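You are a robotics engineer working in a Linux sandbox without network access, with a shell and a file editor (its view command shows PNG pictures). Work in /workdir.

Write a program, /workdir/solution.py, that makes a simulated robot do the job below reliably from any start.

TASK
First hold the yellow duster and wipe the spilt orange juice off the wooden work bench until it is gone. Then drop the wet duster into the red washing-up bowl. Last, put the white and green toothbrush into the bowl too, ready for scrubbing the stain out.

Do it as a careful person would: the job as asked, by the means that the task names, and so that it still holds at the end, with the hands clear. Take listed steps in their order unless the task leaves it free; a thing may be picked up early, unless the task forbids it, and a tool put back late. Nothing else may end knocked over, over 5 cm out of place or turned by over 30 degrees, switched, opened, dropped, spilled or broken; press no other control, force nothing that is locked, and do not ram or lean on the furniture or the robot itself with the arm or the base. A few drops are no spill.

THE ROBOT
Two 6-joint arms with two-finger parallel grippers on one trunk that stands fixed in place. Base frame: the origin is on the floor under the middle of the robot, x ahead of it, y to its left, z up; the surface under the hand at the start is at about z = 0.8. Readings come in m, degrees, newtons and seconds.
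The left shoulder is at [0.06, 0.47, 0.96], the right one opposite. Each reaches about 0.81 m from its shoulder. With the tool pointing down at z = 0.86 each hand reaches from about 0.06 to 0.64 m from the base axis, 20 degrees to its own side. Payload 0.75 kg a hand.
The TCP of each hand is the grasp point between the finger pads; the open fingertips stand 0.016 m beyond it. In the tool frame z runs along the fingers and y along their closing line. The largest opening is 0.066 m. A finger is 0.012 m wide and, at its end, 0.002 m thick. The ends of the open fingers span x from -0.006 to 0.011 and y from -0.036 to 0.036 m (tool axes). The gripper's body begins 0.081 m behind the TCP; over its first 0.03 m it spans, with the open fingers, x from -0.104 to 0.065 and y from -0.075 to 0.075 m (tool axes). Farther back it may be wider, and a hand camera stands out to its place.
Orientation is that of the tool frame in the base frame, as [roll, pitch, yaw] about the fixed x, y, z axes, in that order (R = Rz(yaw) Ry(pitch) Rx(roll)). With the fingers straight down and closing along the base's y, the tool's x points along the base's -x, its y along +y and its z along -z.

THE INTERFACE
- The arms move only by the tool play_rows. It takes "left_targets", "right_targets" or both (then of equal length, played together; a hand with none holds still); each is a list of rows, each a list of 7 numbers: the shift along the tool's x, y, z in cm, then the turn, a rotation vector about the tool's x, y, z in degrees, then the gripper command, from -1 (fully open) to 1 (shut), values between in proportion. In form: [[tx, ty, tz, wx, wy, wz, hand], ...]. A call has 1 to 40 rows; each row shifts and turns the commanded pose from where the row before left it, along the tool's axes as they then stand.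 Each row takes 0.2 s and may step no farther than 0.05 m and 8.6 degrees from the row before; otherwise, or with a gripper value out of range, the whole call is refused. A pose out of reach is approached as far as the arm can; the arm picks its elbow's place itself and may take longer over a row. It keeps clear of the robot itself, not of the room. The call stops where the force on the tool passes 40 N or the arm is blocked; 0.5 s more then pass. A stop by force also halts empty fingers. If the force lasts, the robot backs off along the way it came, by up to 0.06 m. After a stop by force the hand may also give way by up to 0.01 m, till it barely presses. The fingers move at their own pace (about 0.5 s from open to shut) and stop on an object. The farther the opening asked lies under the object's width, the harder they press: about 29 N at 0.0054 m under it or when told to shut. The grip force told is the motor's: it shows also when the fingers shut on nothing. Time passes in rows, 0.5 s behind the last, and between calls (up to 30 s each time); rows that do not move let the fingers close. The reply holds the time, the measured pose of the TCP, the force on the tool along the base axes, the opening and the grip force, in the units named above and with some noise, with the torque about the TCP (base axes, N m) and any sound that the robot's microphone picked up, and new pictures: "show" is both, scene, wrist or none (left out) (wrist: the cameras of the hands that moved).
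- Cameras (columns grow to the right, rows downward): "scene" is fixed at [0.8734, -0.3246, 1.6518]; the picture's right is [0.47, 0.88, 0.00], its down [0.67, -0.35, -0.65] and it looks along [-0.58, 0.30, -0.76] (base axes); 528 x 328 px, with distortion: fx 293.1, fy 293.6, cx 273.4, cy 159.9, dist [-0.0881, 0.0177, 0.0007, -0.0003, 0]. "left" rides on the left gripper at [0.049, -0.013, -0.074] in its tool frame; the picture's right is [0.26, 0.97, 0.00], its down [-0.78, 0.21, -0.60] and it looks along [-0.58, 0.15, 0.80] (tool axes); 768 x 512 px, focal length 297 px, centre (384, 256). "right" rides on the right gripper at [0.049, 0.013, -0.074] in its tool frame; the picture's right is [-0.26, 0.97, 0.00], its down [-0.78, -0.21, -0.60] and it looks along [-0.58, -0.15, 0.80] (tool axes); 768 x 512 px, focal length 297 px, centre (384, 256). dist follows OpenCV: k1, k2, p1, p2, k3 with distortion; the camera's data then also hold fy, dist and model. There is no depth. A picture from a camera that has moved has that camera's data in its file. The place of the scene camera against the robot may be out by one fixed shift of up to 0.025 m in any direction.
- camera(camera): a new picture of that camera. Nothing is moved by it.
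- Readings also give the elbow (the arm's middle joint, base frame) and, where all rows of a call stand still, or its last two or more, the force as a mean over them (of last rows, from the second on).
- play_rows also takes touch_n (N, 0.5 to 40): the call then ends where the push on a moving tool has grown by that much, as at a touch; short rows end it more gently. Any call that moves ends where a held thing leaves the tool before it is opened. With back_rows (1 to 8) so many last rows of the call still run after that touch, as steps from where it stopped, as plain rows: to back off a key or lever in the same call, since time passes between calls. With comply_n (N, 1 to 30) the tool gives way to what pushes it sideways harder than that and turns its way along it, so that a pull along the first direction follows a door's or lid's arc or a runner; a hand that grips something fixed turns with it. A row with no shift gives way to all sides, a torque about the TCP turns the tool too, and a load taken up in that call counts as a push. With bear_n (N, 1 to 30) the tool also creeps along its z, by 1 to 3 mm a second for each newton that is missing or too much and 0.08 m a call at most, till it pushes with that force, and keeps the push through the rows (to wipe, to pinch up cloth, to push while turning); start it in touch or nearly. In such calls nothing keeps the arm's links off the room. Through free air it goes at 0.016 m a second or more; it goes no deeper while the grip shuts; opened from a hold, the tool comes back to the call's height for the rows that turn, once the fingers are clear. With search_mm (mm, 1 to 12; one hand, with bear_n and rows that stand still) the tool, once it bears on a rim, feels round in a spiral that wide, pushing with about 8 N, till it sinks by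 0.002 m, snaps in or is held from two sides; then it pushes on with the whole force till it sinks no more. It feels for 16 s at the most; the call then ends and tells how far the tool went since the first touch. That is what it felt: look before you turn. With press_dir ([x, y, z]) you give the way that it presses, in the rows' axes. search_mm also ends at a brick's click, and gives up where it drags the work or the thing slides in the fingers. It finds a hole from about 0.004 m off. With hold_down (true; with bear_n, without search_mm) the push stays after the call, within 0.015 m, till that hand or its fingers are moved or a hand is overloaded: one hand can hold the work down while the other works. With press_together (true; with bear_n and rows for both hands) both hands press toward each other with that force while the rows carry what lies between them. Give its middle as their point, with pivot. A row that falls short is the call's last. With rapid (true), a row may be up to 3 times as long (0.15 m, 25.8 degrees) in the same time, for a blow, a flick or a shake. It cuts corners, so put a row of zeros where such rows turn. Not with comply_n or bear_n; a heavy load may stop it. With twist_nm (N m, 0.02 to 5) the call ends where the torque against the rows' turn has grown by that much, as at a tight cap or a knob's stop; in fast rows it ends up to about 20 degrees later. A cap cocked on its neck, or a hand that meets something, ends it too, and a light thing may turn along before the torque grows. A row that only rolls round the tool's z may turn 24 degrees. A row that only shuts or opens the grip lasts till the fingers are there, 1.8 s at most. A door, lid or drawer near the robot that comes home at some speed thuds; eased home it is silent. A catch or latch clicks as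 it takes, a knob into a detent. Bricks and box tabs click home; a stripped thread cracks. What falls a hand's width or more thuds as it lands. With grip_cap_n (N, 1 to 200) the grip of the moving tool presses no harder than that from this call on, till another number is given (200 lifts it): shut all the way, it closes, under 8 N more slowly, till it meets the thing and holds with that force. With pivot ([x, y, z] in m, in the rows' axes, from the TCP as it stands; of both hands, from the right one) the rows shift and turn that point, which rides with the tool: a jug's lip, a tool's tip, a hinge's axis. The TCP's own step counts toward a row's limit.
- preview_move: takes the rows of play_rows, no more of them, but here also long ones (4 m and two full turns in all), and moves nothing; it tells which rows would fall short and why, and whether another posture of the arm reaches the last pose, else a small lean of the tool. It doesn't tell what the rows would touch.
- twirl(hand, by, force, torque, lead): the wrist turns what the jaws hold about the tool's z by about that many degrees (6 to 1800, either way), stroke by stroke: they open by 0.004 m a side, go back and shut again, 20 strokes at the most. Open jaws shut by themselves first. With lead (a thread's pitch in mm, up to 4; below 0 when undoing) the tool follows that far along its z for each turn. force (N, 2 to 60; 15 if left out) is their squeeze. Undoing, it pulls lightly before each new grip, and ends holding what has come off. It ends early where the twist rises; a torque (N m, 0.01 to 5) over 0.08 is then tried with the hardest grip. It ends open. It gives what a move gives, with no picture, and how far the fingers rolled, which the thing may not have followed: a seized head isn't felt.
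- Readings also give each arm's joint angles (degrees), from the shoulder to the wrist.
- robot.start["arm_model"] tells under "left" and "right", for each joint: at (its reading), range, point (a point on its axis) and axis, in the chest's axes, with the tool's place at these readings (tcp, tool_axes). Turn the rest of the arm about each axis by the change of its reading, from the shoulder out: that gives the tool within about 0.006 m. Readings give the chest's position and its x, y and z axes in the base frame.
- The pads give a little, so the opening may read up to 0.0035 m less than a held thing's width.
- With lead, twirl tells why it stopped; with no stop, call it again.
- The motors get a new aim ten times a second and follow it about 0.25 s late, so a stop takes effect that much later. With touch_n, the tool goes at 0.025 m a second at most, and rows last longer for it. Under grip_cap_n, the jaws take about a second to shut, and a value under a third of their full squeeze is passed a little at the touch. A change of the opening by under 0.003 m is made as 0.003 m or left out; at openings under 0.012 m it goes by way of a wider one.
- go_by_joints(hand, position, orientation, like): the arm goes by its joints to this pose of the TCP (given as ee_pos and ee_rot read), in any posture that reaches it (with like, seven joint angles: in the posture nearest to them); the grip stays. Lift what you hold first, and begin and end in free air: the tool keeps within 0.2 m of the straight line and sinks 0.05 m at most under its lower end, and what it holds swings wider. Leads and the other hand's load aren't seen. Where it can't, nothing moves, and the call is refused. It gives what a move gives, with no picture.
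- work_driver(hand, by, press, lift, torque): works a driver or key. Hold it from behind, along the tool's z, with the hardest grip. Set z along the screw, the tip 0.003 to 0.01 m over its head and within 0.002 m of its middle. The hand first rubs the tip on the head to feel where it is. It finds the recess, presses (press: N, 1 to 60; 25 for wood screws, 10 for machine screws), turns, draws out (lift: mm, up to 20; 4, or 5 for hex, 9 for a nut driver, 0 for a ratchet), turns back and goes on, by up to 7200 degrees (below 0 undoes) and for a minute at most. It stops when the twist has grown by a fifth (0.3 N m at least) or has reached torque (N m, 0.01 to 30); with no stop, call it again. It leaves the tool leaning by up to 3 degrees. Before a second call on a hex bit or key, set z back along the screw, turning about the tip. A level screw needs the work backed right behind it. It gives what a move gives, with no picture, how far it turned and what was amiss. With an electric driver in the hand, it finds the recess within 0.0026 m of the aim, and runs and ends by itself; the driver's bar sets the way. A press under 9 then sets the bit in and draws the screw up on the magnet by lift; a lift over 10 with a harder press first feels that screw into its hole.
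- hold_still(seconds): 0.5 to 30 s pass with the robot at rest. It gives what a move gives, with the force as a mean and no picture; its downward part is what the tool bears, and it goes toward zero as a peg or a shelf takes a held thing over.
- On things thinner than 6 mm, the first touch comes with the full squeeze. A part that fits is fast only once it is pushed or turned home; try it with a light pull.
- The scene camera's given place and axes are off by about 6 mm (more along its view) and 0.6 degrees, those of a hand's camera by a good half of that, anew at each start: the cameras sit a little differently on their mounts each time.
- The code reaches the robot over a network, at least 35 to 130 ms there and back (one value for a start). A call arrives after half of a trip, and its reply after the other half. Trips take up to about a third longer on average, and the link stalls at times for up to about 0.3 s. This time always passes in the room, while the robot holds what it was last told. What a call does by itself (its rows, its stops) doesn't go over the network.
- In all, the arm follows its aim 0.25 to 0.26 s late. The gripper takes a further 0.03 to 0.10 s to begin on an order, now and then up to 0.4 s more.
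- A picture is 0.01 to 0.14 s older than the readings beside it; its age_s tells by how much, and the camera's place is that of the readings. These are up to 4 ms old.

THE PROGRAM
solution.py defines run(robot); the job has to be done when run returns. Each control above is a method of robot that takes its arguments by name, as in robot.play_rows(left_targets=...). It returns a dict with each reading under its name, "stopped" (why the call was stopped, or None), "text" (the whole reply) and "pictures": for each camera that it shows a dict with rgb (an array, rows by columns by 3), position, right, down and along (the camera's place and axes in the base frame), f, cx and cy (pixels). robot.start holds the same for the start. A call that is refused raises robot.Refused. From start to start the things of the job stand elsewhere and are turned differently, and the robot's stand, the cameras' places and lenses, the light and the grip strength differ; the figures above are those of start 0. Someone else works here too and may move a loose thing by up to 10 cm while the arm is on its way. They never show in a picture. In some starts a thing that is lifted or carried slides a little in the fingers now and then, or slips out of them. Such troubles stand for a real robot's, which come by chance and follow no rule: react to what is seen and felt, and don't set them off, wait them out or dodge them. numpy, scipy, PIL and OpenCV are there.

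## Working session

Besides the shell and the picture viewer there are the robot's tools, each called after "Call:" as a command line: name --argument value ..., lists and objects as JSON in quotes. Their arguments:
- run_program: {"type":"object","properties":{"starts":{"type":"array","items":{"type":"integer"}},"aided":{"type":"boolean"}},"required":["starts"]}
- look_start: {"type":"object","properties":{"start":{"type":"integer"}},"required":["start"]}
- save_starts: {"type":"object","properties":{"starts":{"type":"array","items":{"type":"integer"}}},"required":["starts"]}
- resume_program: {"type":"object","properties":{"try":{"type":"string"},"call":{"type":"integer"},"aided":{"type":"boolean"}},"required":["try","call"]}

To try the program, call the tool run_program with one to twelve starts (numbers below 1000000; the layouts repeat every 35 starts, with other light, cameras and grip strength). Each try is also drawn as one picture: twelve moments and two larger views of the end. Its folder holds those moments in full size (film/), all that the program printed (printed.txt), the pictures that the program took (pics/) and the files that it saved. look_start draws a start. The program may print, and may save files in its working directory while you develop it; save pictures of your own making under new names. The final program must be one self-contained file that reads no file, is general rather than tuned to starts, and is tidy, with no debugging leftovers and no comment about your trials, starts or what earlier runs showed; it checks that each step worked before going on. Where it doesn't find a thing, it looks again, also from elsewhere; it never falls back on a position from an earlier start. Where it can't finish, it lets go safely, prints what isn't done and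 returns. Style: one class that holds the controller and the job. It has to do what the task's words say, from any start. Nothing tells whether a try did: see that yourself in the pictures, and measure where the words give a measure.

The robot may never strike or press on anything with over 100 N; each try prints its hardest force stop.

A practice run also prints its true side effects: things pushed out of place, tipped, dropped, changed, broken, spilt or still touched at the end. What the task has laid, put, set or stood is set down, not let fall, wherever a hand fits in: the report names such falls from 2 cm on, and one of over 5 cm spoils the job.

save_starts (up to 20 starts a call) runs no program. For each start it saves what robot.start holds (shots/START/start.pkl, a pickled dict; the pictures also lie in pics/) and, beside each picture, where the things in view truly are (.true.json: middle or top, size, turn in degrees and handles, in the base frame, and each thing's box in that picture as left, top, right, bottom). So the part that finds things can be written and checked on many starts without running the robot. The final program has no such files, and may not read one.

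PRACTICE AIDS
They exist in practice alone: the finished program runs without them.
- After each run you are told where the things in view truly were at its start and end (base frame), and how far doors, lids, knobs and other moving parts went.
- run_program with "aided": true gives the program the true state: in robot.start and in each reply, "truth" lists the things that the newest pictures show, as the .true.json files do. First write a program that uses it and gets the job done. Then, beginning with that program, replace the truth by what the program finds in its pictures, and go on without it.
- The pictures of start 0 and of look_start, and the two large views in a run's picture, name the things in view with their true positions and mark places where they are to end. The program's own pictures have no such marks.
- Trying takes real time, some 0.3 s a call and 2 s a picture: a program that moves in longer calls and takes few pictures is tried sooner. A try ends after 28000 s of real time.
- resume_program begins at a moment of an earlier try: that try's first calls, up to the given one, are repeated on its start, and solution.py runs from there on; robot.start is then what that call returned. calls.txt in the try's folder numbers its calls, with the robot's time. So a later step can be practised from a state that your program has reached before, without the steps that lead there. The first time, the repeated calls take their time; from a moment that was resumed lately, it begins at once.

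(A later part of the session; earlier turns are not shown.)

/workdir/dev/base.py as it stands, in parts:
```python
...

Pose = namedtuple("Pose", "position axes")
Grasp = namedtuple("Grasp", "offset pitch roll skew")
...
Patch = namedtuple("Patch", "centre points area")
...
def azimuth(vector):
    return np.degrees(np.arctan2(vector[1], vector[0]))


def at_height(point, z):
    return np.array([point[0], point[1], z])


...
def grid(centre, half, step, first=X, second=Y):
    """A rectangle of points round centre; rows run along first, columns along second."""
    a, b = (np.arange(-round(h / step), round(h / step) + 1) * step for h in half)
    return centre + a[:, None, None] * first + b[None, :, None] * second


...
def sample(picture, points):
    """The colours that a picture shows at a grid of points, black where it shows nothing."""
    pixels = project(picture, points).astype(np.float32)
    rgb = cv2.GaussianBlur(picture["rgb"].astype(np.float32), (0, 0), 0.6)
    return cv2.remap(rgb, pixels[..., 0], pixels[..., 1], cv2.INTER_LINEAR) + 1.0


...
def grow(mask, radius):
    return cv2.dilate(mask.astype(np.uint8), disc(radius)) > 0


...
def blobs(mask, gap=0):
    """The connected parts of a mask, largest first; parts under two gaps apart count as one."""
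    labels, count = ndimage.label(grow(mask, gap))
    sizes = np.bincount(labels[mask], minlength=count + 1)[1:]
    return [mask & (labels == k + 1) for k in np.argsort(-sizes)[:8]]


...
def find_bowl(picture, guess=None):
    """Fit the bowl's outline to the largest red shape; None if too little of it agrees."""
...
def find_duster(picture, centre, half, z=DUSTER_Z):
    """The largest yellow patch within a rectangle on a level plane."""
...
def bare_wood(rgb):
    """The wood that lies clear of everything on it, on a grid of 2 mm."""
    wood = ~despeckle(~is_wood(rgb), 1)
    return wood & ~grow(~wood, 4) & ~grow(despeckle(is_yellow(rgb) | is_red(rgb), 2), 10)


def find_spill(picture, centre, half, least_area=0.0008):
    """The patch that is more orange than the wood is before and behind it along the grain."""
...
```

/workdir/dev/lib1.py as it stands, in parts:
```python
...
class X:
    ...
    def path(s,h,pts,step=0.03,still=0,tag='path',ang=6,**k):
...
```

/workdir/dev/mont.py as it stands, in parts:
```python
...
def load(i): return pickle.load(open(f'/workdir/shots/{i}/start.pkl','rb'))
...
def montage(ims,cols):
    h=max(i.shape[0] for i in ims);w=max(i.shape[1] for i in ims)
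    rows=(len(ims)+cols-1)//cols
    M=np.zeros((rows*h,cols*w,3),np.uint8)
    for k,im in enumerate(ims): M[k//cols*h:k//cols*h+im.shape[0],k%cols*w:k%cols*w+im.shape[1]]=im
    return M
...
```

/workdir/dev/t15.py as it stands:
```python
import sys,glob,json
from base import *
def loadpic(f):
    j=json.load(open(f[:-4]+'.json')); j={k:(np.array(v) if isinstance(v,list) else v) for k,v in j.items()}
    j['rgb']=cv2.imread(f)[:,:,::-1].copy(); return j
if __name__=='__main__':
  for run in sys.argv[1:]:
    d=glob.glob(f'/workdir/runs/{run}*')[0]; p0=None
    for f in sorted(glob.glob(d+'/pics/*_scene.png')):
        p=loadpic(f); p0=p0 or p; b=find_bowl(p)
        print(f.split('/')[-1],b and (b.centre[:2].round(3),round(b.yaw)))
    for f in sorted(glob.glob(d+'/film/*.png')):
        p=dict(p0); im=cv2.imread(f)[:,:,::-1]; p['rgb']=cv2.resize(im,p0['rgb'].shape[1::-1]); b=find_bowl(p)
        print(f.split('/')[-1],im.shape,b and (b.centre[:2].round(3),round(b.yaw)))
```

View /workdir/dev/s.png

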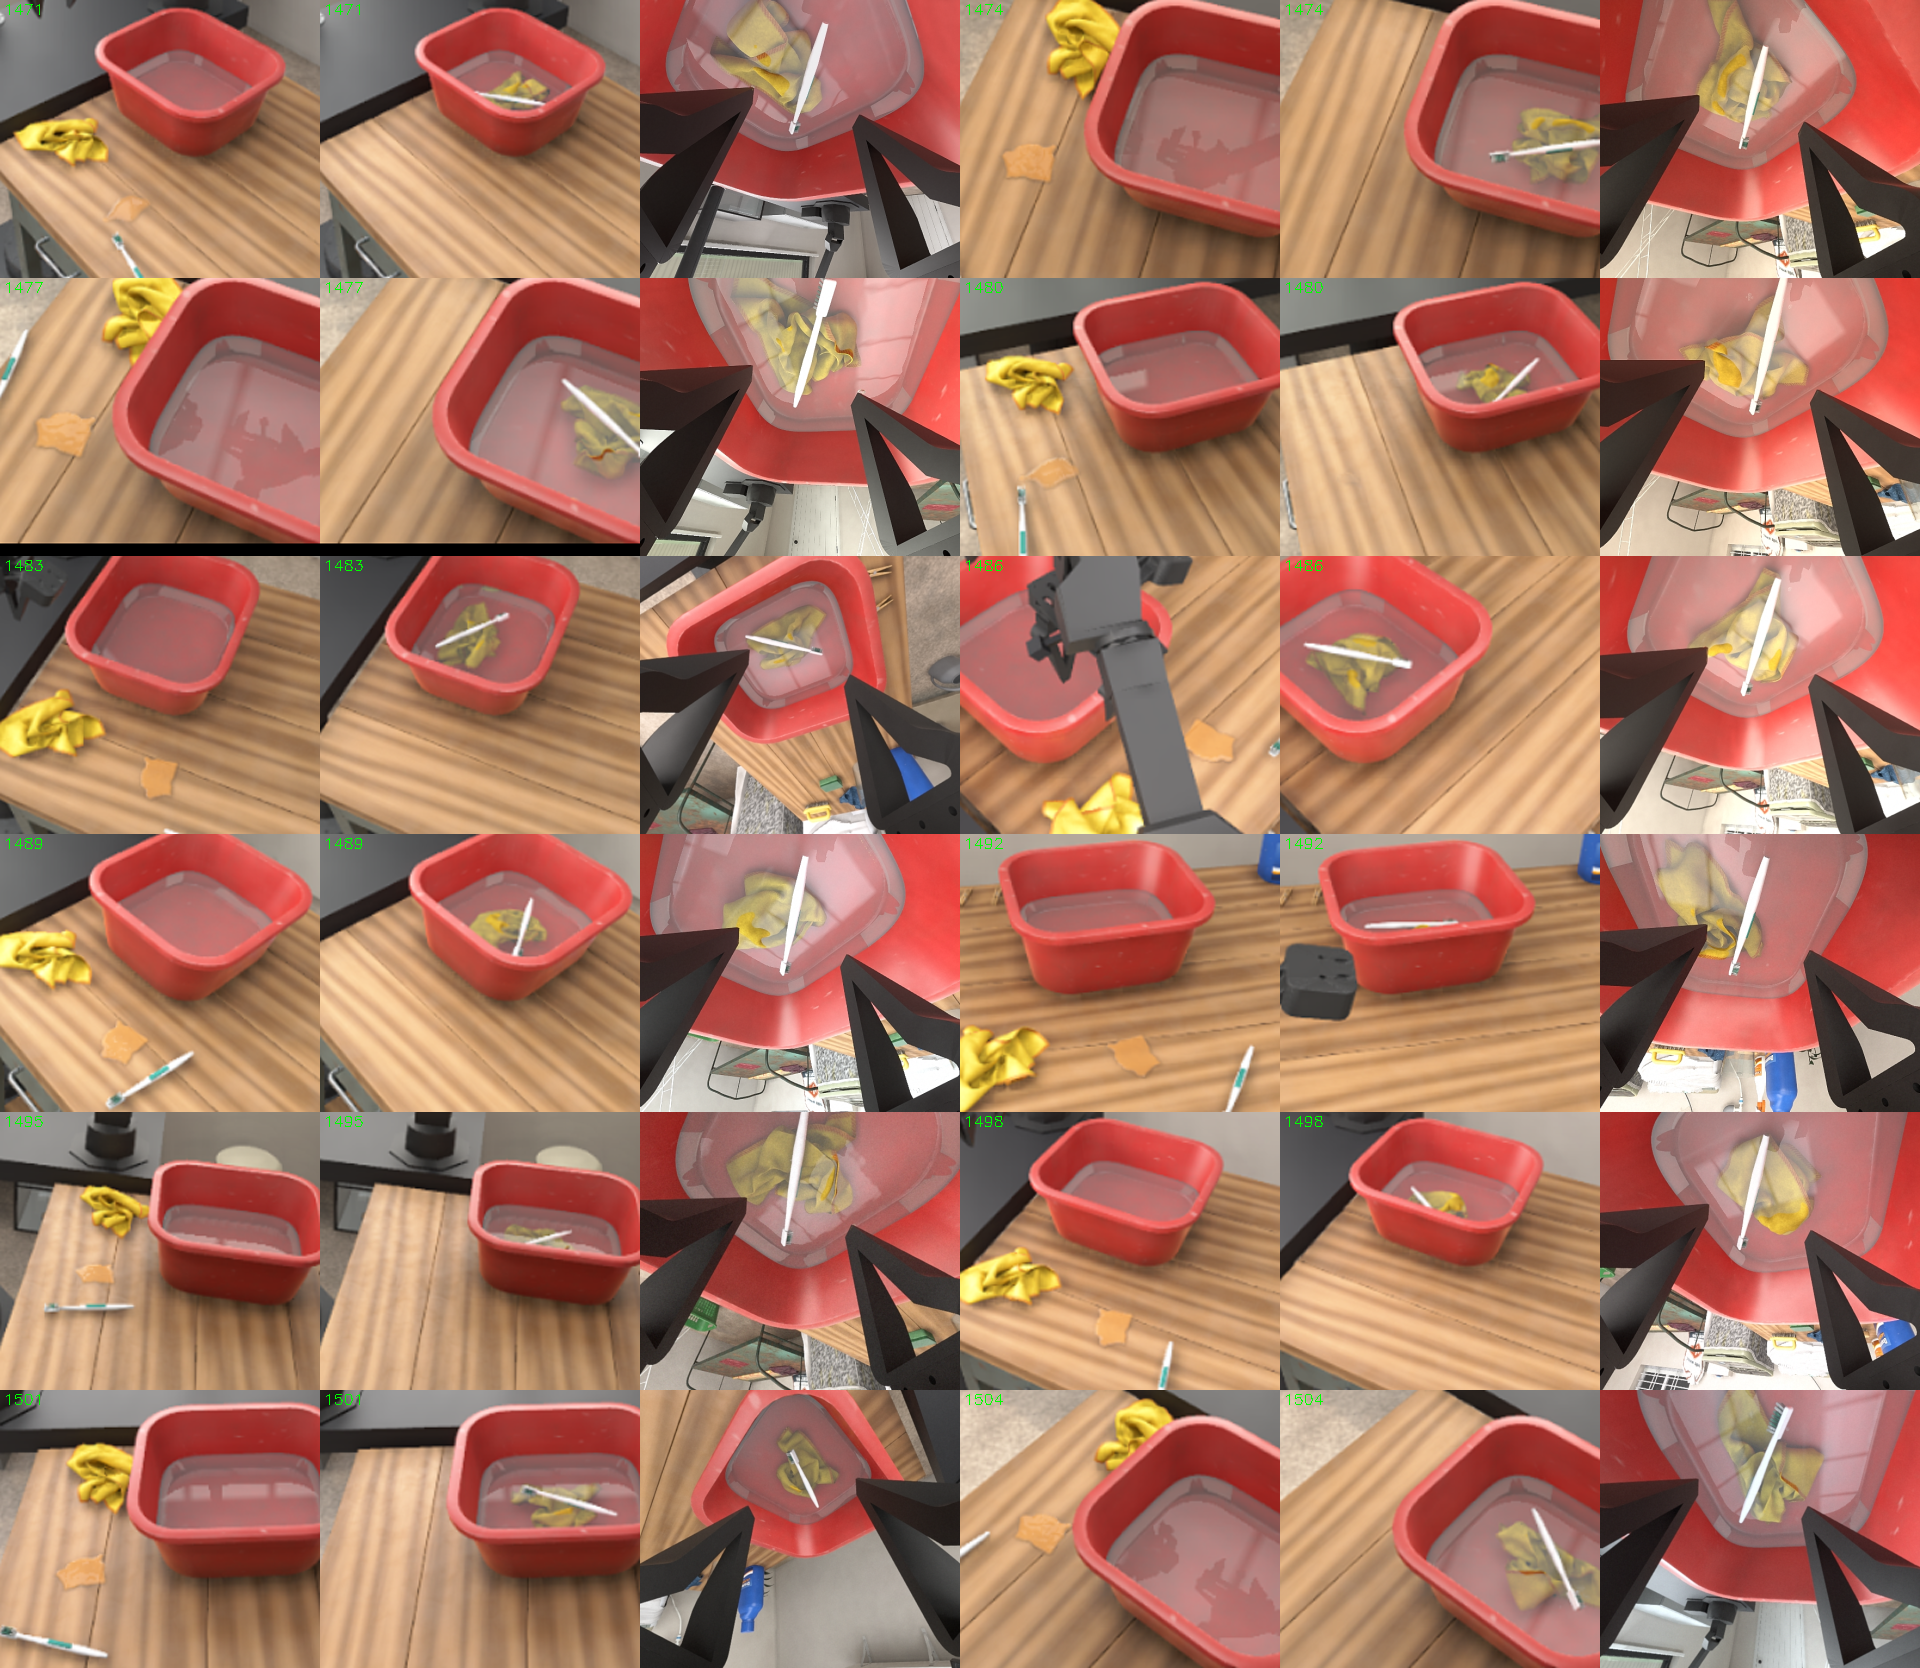

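```bash
cd /workdir; ls runs/041_start1480/pics | grep png | tr '\n' ' '; cut -c1-80 runs/041_start1480/calls.txt | sed -n 18,64p | tr '\n' ';'; cat dev/fin.py
```

```text
000_left.png 000_right.png 000_scene.png 002_scene.png 003_scene.png 005_right.png 007_right.png 010_right.png 012_right.png 015_right.png 016_scene.png 018_right.png 020_right.png 024_right.png 031_scene.png 049_scene.png 068_right.png 069_scene.png 073_scene.png 076_right.png 077_scene.png 078_scene.png 080_right.png 083_right.png 085_right.png 092_right.png 103_left.png 105_left.png 117_scene.png 126_left.png 18 17.4 s camera;19 19.1 s play_rows;20 20.0 s play_rows;21 20.1 s camera;22 21.4 s play_rows;23 24.0 s play_rows;24 26.4 s play_rows;25 27.5 s play_rows;26 29.3 s play_rows;27 29.3 s camera;28 34.1 s play_rows;29 36.2 s play_rows;30 38.2 s play_rows;31 40.2 s play_rows;32 42.1 s play_rows;33 44.1 s play_rows;34 46.0 s play_rows;35 48.0 s play_rows;36 49.9 s play_rows;37 51.5 s play_rows;38 53.0 s play_rows;39 54.0 s play_rows;40 55.5 s play_rows;41 55.6 s camera;42 58.2 s play_rows;43 60.4 s play_rows;44 62.3 s play_rows;45 64.3 s play_rows;46 66.4 s play_rows;47 68.0 s play_rows;48 69.5 s play_rows;49 71.5 s play_rows;50 73.5 s play_rows;51 75.4 s play_rows;52 77.4 s play_rows;53 78.3 s play_rows;54 79.9 s play_rows;55 82.4 s play_rows;56 82.5 s camera;57 82.5 s camera;58 90.6 s play_rows;59 91.8 s play_rows;60 91.9 s camera;61 93.7 s play_rows;62 95.5 s play_rows;63 95.5 s camera;64 95.6 s camera;import sys,glob
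from base import *
from t15 import loadpic
from mont import montage
ims=[]
for d in sorted(glob.glob(f'/workdir/runs/{sys.argv[1]}*')):
    name=d[-4:]
    sc=loadpic(d+'/pics/000_scene.png'); b=find_bowl(sc)
    du=find_duster(sc,np.array([0.52,b.centre[1],0.8]),(0.38,0.56)); c=at_height(du.centre+[0.24,-0.012,0],0.8)
    films=sorted(glob.glob(d+'/film/*.png')); row=[]
    u=(project(sc,(c+b.centre+0.05*Z)/2)*640/528).astype(int)
    for f in (films[0],films[-1]):
        im=cv2.copyMakeBorder(cv2.imread(f),150,150,150,150,0)[u[1]+150-105:u[1]+150+95,u[0]+150-115:u[0]+150+115]
        im=cv2.resize(im,(320,278),interpolation=cv2.INTER_CUBIC); cv2.putText(im,name,(3,14),0,0.5,(0,255,0),1); ims.append(im)
    last=[f for f in sorted(glob.glob(d+'/pics/*.png')) if 'scene' not in f][-1]
    im=cv2.resize(cv2.imread(last)[:,90:678],(320,278),interpolation=cv2.INTER_AREA); ims.append(im)
cv2.imwrite('s.png',montage(ims,6))
```

View /workdir/runs/041_start1480/film.png

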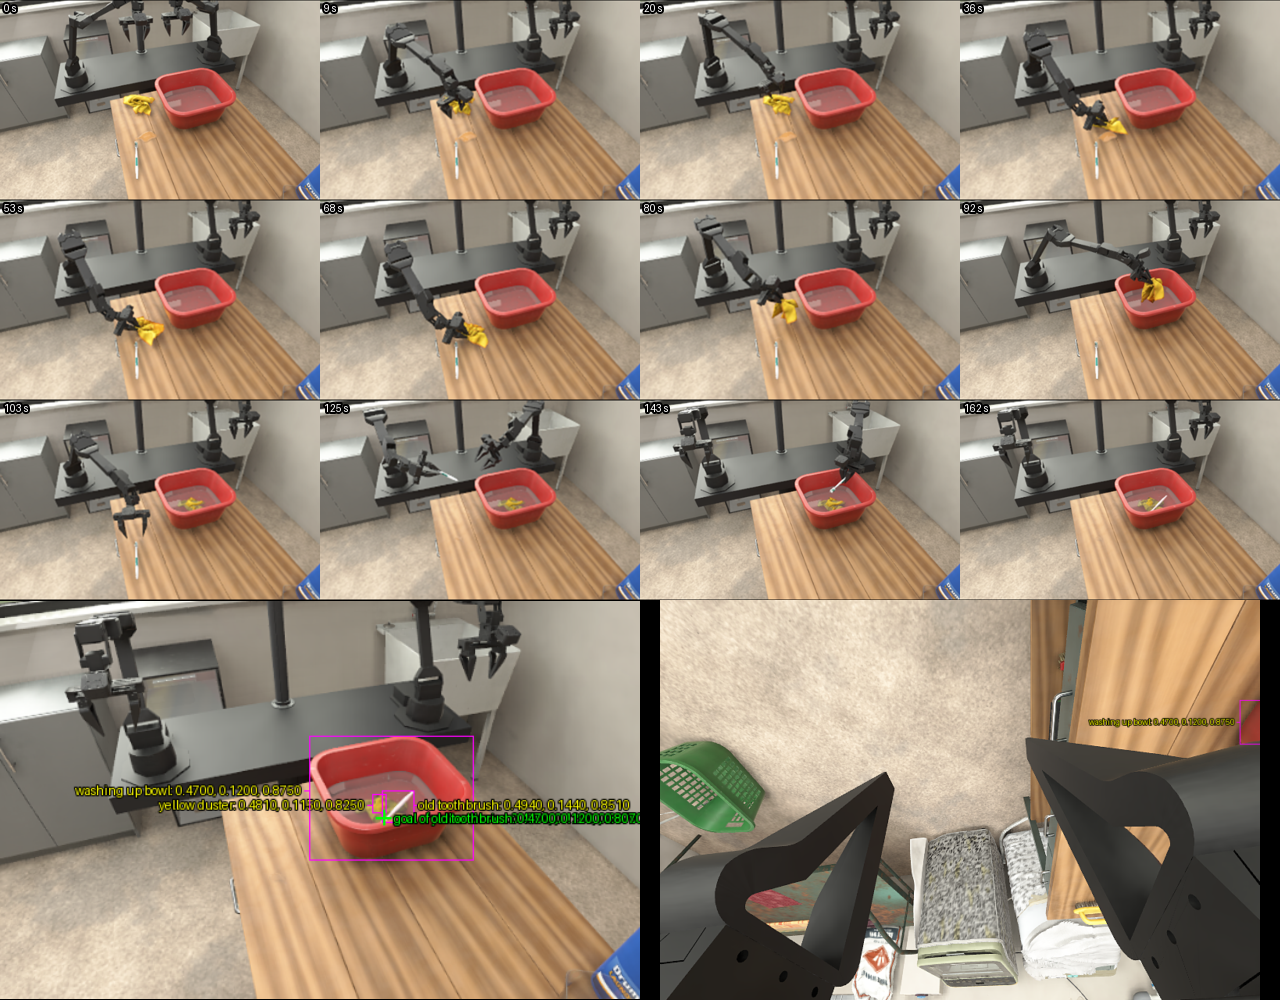

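```bash
cd /workdir/dev; cat > t40.py <<'EOF'
import sys,glob
from base import *
from t15 import loadpic
d=glob.glob(f'/workdir/runs/{sys.argv[1]}')[0]+'/pics/'
sc=loadpic(d+'000_scene.png'); b=find_bowl(sc)
sp=find_spill(sc,np.array([0.52,b.centre[1],0.8]),(0.38,0.56)); print(sp.centre,sp.area)
ims=[]
for n in sys.argv[2:]:
    p=loadpic(glob.glob(d+n+'*.png')[0]); pts=grid(sp.centre,(0.1,0.09),0.0005)
    im=np.clip(sample(p,pts),0,255).astype(np.uint8)[:,:,::-1].copy(); cv2.putText(im,n,(3,14),0,0.5,(0,255,0),1); ims.append(im)
    r=find_spill(p,sp.centre,(0.16,0.09),0.00005); print(n,r and (r.centre.round(3),round(r.area*1e4,1)))
from mont import montage
cv2.imwrite('s.png',montage(ims,4))
EOF
python t40.py 041_start1480 000_scene 015_right 068_right 069_scene 080_right 083_right 078_scene 117_scene
```

```text
[ 0.58592357 -0.15033896  0.8       ] 0.00314
000_scene (array([ 0.586, -0.15 ,  0.8  ]), np.float64(31.3))
015_right (array([ 0.573, -0.153,  0.8  ]), np.float64(25.2))
068_right None
069_scene None
080_right None
083_right None
078_scene None
117_scene None
```

View /workdir/dev/s.png

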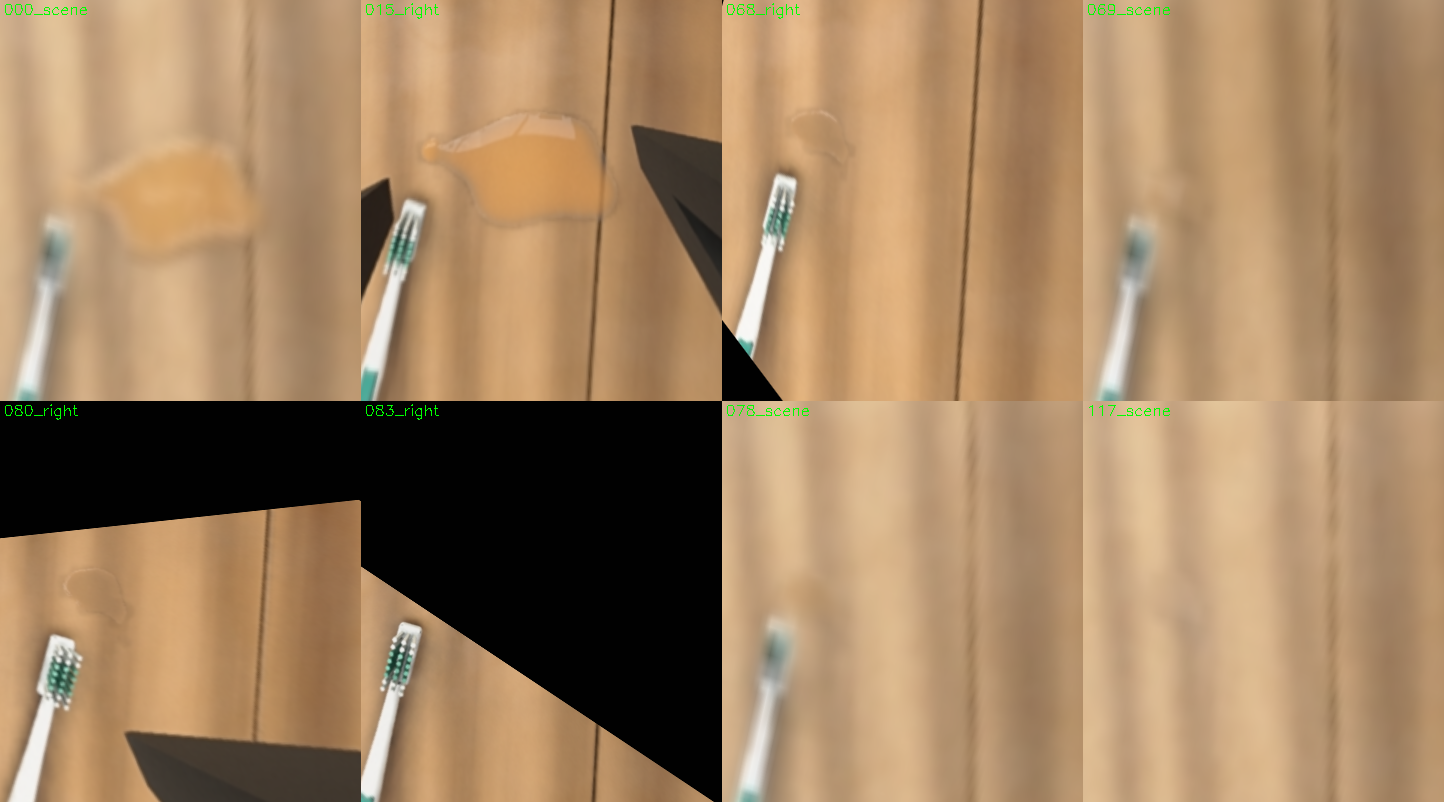

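```bash
cd /workdir/dev; cat > t41.py <<'EOF'
import sys,glob,pickle,os
from base import *
from t15 import loadpic
from mont import montage
def after_wipe(d):
    """wrist pictures taken sideways past the hanging duster"""
    out=[]
    for f in sorted(glob.glob(d+'/pics/*.png')):
        if 'scene' in f or f.endswith(('000_left.png','000_right.png')): continue
        import json; j=json.load(open(f[:-4]+'.json'))
        side=1 if 'right' in f else -1
        h=azimuth(-np.array(j['down'])*side*0+np.array(j['right']))
        if 1.03<j['position'][2]<1.11 and abs(j['right'][0])>0.9 and j['along'][2]<-0.6: out.append(f)
    return out
def spill_of(d):
    sc=loadpic(d+'/pics/000_scene.png'); b=find_bowl(sc)
    du=find_duster(sc,np.array([0.52,b.centre[1],0.8]),(0.38,0.56))
    c=at_height(du.centre+[0.24,-0.012,0],0.8) if du else None
    best=None
    for f in sorted(glob.glob(d+'/pics/*.png'))[3:10]:
        if 'scene' in f: continue
        p=loadpic(f); s=find_spill(p,c,(0.19,0.17)) if c is not None else None
        if s and (best is None or s.area>best[0].area): best=(s,f)
    return best
if __name__=='__main__':
  cache=pickle.load(open('wipes.pkl','rb')) if os.path.exists('wipes.pkl') else {}
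  ims=[]
  for pat in sys.argv[1:]:
    for d in sorted(glob.glob(f'/workdir/runs/{pat}*')):
        if d not in cache:
            try: s=spill_of(d)
            except Exception as e: s=None
            cache[d]=(s and (tuple(s[0]),s[1]),after_wipe(d))
        s,fs=cache[d]
        if not s or not fs: print(d,'skip',bool(s),len(fs)); continue
        sp=Patch(*s[0]); p=loadpic(fs[-1]); pts=grid(sp.centre,(0.075,0.075),0.000625)
        rgb=sample(p,pts); g=np.log(rgb.mean(-1)+8)
        e=cv2.GaussianBlur(g-ndimage.median_filter(g,(25,1)),(0,0),1.0)
        im=np.clip(128+e*1500,0,255).astype(np.uint8); im=np.dstack([im]*3)
        cv2.putText(im,d[-4:]+f' n{len(fs)}',(3,14),0,0.5,(0,255,0),1); ims.append(im)
  pickle.dump(cache,open('wipes.pkl','wb'))
  cv2.imwrite('s.png',montage(ims,8))
EOF
python t41.py 035 036 040 041
```

```text
(no output)
```

View /workdir/dev/s.png

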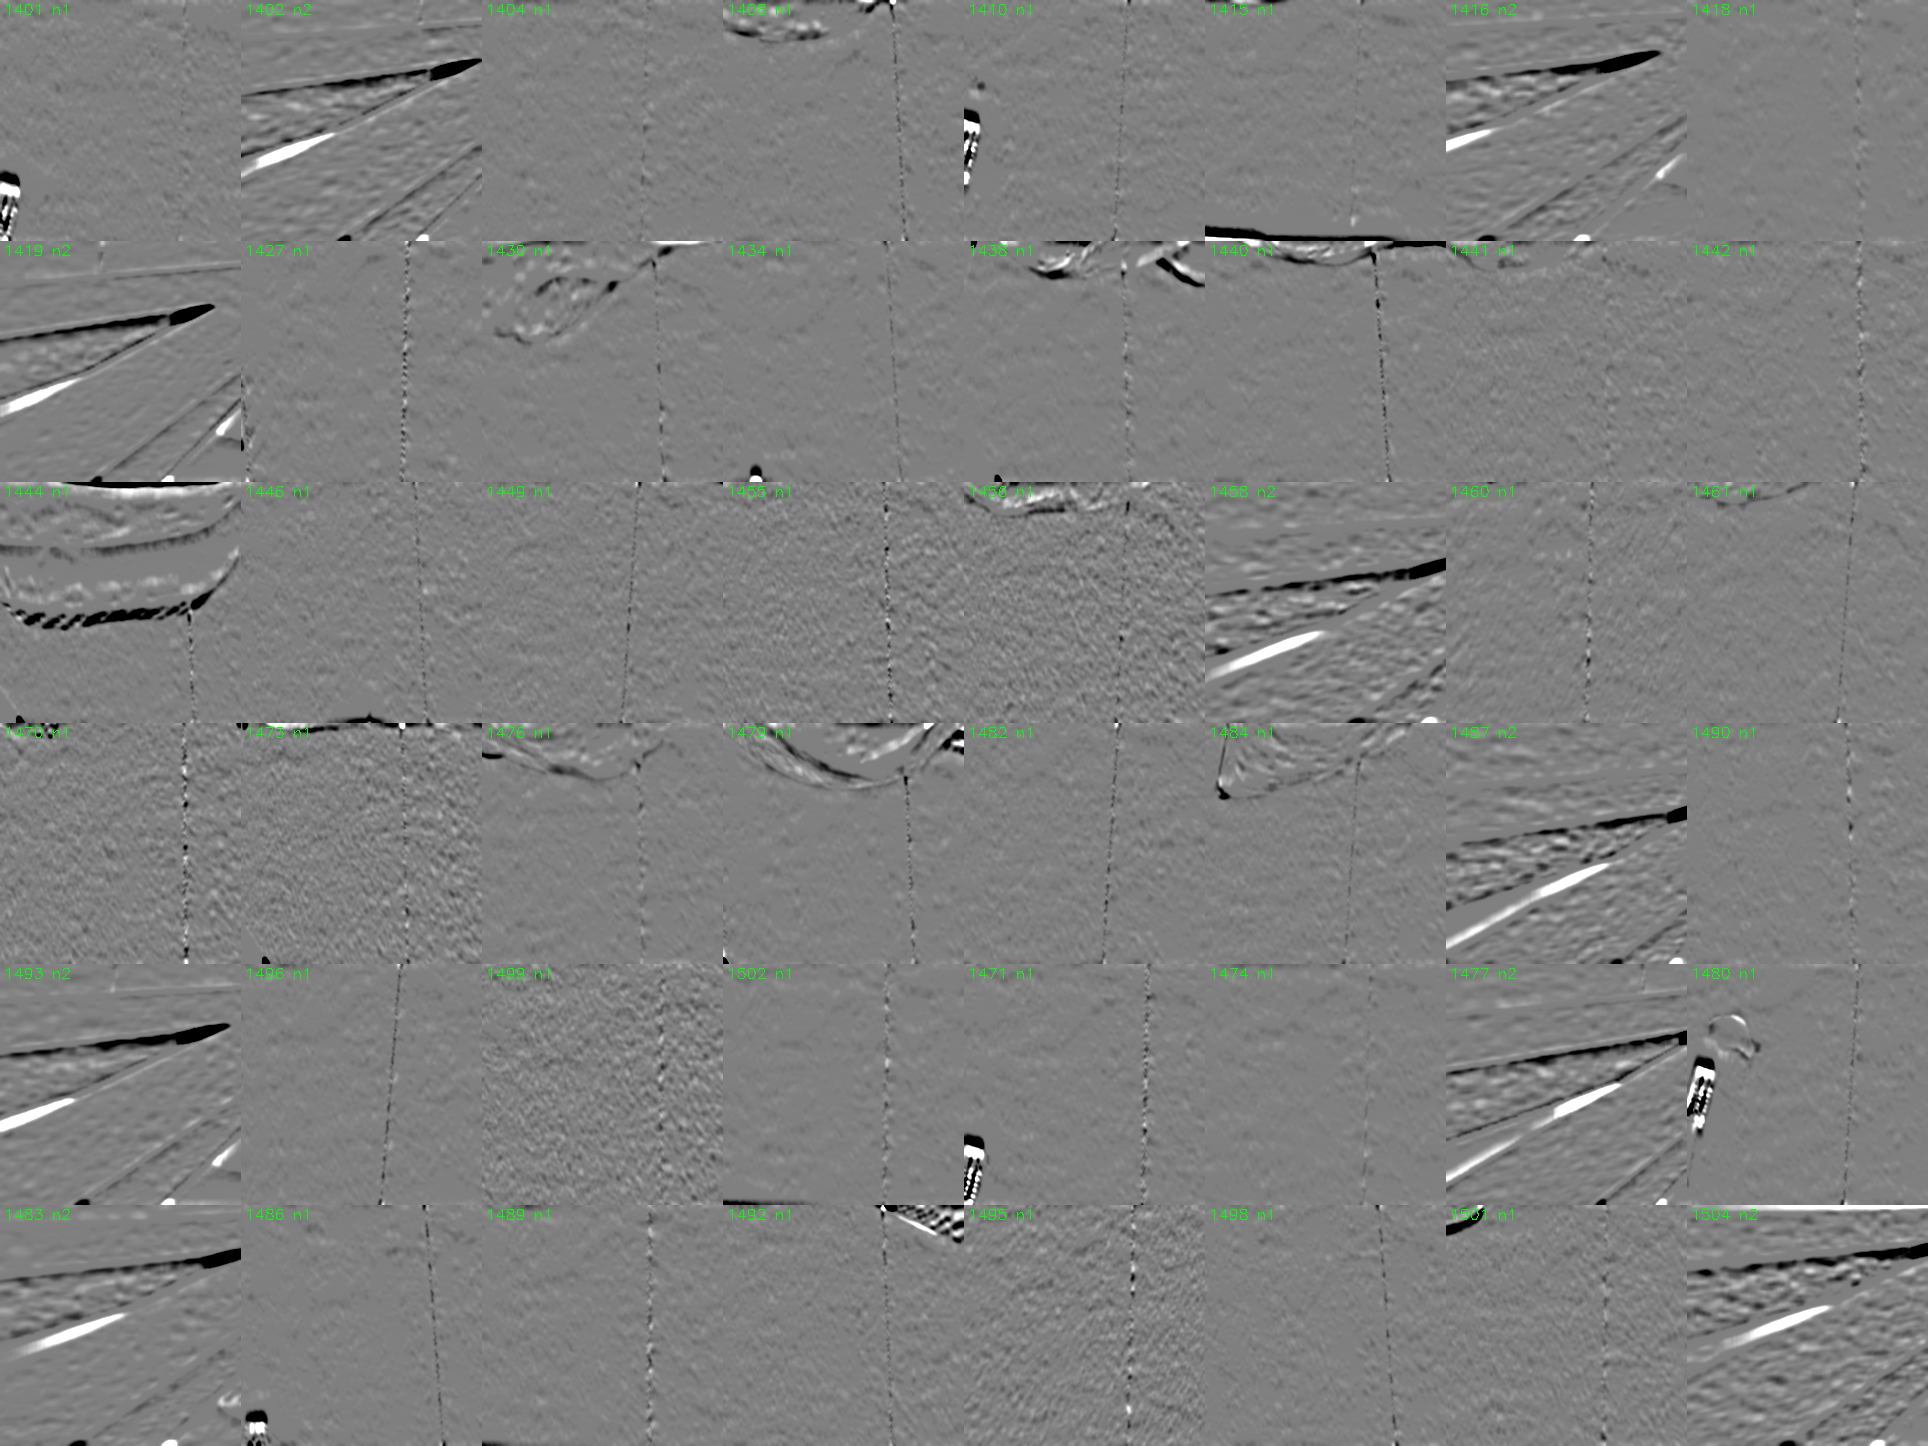

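```bash
cd /workdir/dev; sed -n 76,175p p1_vision.py; sed -n 220,226p p1_vision.py
```

```text
# ------------------------------------------------------------------ vision

def project(picture, points):
    """Pixels of base-frame points; those behind the camera land far outside the picture."""
    axes = np.array([picture["right"], picture["down"], picture["along"]], float)
    local = (np.asarray(points) - np.asarray(picture["position"])) @ axes.T
    depth = np.maximum(local[..., 2], 1e-3)
    x, y = np.clip(local[..., 0] / depth, -2, 2), np.clip(local[..., 1] / depth, -2, 2)
    if picture.get("dist") is not None:
        k1, k2, p1, p2, k3 = picture["dist"]
        r2 = np.minimum(x * x + y * y, 1.6)
        gain = 1 + k1 * r2 + k2 * r2 ** 2 + k3 * r2 ** 3
        x, y = (x * gain + 2 * p1 * x * y + p2 * (r2 + 2 * x * x),
                y * gain + p1 * (r2 + 2 * y * y) + 2 * p2 * x * y)
    return np.stack([picture["cx"] + picture["f"] * x,
                     picture["cy"] + picture.get("fy", picture["f"]) * y], axis=-1)


def grid(centre, half, step, first=X, second=Y):
    """A rectangle of points round centre; rows run along first, columns along second."""
    a, b = (np.arange(-round(h / step), round(h / step) + 1) * step for h in half)
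    return centre + a[:, None, None] * first + b[None, :, None] * second


def spots_round(centre, half):
    """A list of level points, 2 cm apart, that fill a square."""
    return grid(centre, (half, half), 0.02).reshape(-1, 3)


def sample(picture, points):
    """The colours that a picture shows at a grid of points, black where it shows nothing."""
    pixels = project(picture, points).astype(np.float32)
    rgb = cv2.GaussianBlur(picture["rgb"].astype(np.float32), (0, 0), 0.6)
    return cv2.remap(rgb, pixels[..., 0], pixels[..., 1], cv2.INTER_LINEAR) + 1.0


def disc(radius):
    return cv2.getStructuringElement(cv2.MORPH_ELLIPSE, (2 * radius + 1, 2 * radius + 1))


def grow(mask, radius):
    return cv2.dilate(mask.astype(np.uint8), disc(radius)) > 0


def despeckle(mask, radius):
    return cv2.morphologyEx(mask.astype(np.uint8), cv2.MORPH_OPEN, disc(radius)) > 0


def blobs(mask, gap=0):
    """The connected parts of a mask, largest first; parts under two gaps apart count as one."""
    labels, count = ndimage.label(grow(mask, gap))
    sizes = np.bincount(labels[mask], minlength=count + 1)[1:]
    return [mask & (labels == k + 1) for k in np.argsort(-sizes)[:8]]


def hull(mask):
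    filled = np.zeros(mask.shape, np.uint8)
    if mask.any():
        cv2.fillConvexPoly(filled, cv2.convexHull(cv2.findNonZero(mask.astype(np.uint8))), 1)
    return filled > 0


def warmth(rgb):
    """Saturation toward the warm colours, and their hue from 0 (red) to 1 (yellow)."""
    r, g, b = np.moveaxis(rgb, -1, 0)
    return (r - b) / r, (g - b) / np.maximum(r - b, 1.0)


def is_red(rgb):
    saturation, hue = warmth(rgb)
    return (rgb[..., 0] > 45) & (rgb[..., 1] < 0.76 * rgb[..., 0]) & (saturation > 0.2) & (hue < 0.2)


def is_yellow(rgb):
    saturation, hue = warmth(rgb)
    return (rgb[..., 0] > 60) & (saturation * hue > 0.48) & (hue > 0.62) & (hue < 1.25)


def wood_of(rgb):
    """The pixels that show wood, and the wood's usual colour."""
    saturation, hue = warmth(rgb)
    brown = (rgb[..., 0] > 45) & (hue > 0.28) & (hue < 0.9) & ~is_yellow(rgb)
    sure = brown & (saturation > 0.3)
    if sure.sum() < 200:
        return sure, np.array([200.0, 150.0, 100.0])
    usual = np.percentile(saturation[sure], 60)
    overexposed = (rgb[..., 0] > 250) & (rgb[..., 1] > 225) & (saturation * hue > 0.12) & ~is_yellow(rgb)
    wood = (brown & (saturation > 0.66 * usual)) | overexposed
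    return wood, np.median(rgb[wood], axis=0)


def is_wood(rgb):
    return wood_of(rgb)[0]


def brush_colours(rgb, wood_colour):
    """How much each pixel looks like the toothbrush (white or green), and like its green alone."""
    r, g, b = np.moveaxis(rgb, -1, 0)
    wood_saturation = warmth(wood_colour)[0]
    return Bowl(at_height(pose, BENCH_Z), 100 * pose[3])


def as_patch(points, mask, step):
    return Patch(points[mask].mean(0), points[mask], mask.sum() * step ** 2)
```

```bash
cd /workdir/dev; sed -i 's|    return out$|    return [f for f in out if f[-9:]==out[0][-9:]]|' t41.py; rm wipes.pkl; timeout 560 python t41.py 02 03 04 | tail -20; python -c "
import pickle;c=pickle.load(open('wipes.pkl','rb'));print(len(c),sum(1 for s,f in c.values() if s and f),[(d[-13:],len(f)) for d,(s,f) in c.items() if len(f)>1])"
```

```text
/workdir/runs/020_start1042 skip False 1
/workdir/runs/024_start1147 skip False 0
/workdir/runs/025_start1147 skip False 0
/workdir/runs/026_start1147 skip False 0
/workdir/runs/031_start1248 skip False 0
/workdir/runs/032_start1248 skip False 0
/workdir/runs/033_start1426 skip True 0
/workdir/runs/038_start1449 skip False 0
/workdir/runs/039_start1449 skip False 0
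151 142 [('022_start1110', 2), ('033_start1425', 3)]
```

```bash
cd /workdir/dev; cat > t42.py <<'EOF'
import sys,pickle
from base import *
from t15 import loadpic
from mont import montage
def film(picture, centre):
    step = 0.001
    points = grid(centre, (0.085, 0.085), step)
    rgb = sample(picture, points)
    light = np.log(rgb.mean(-1) + 8)
    grain = ndimage.median_filter(light, (17, 1))
    seams = grow(grain < ndimage.median_filter(grain, (1, 9)) - 0.04, 3)
    marks = np.abs(cv2.GaussianBlur(light - grain, (0, 0), 0.8))
    noise=1.5*np.median(marks[bare_wood(rgb)])
    rims = (marks > max(0.012, 5 * noise)) & bare_wood(rgb) & ~seams
    return rgb,marks,rims,noise,bare_wood(rgb)& ~seams
if __name__=='__main__':
  cache=pickle.load(open('wipes.pkl','rb')); res=[]
  for d,(s,fs) in cache.items():
    if not s: continue
    sp=Patch(*s[0])
    for f in fs:
        rgb,marks,rims,noise,ok=film(loadpic(f),sp.centre)
        parts=blobs(rims,gap=6); n=parts[0].sum() if parts else 0
        res.append((n,d[-13:].replace('_start','-'),noise,rgb,marks,rims,ok))
  res.sort(key=lambda r:-r[0]); print([(int(r[0]),r[1]) for r in res[:40]]); print(np.percentile([r[2] for r in res],[0,50,90,100]))
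  ims=[]
  for n,name,noise,rgb,marks,rims,ok in res[:24]:
    a=np.clip(rgb,0,255).astype(np.uint8)[:,:,::-1].copy(); b=np.dstack([np.clip(marks*4000,0,255).astype(np.uint8)]*3); b[~ok,0]=120; b[rims]=(0,0,255)
    im=cv2.resize(np.hstack([a,b]),None,fx=1.3,fy=1.3); cv2.putText(im,f'{name} {n}',(3,14),0,0.5,(0,255,0),1); ims.append(im)
  cv2.imwrite('s.png',montage(ims,4))
EOF
python t42.py
```

```text
[(1272, '033-1425'), (481, '021-1069'), (453, '022-1104'), (404, '028-1209'), (380, '033-1425'), (369, '035-1415'), (360, '041-1480'), (344, '040-1502'), (331, '021-1065'), (328, '023-1135'), (318, '023-1122'), (303, '041-1492'), (296, '023-1152'), (256, '041-1489'), (249, '030-1257'), (196, '035-1418'), (195, '022-1110'), (175, '030-1250'), (171, '030-1237'), (160, '034-1426'), (148, '029-1245'), (146, '029-1258'), (144, '021-1049'), (144, '030-1254'), (143, '030-1356'), (142, '023-1147'), (139, '021-1061'), (137, '029-1230'), (129, '027-1173'), (125, '041-1495'), (122, '035-1402'), (119, '035-1410'), (114, '027-1179'), (114, '027-1183'), (99, '035-1419'), (94, '023-1131'), (85, '036-1446'), (85, '040-1482'), (83, '036-1440'), (82, '023-1121')]
[nan nan nan nan]
numpy/_core/fromnumeric.py:3860: RuntimeWarning: Mean of empty slice.
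  return _methods._mean(a, axis=axis, dtype=dtype,
numpy/_core/_methods.py:144: RuntimeWarning: invalid value encountered in divide
  ret = ret.dtype.type(ret / rcount)
```

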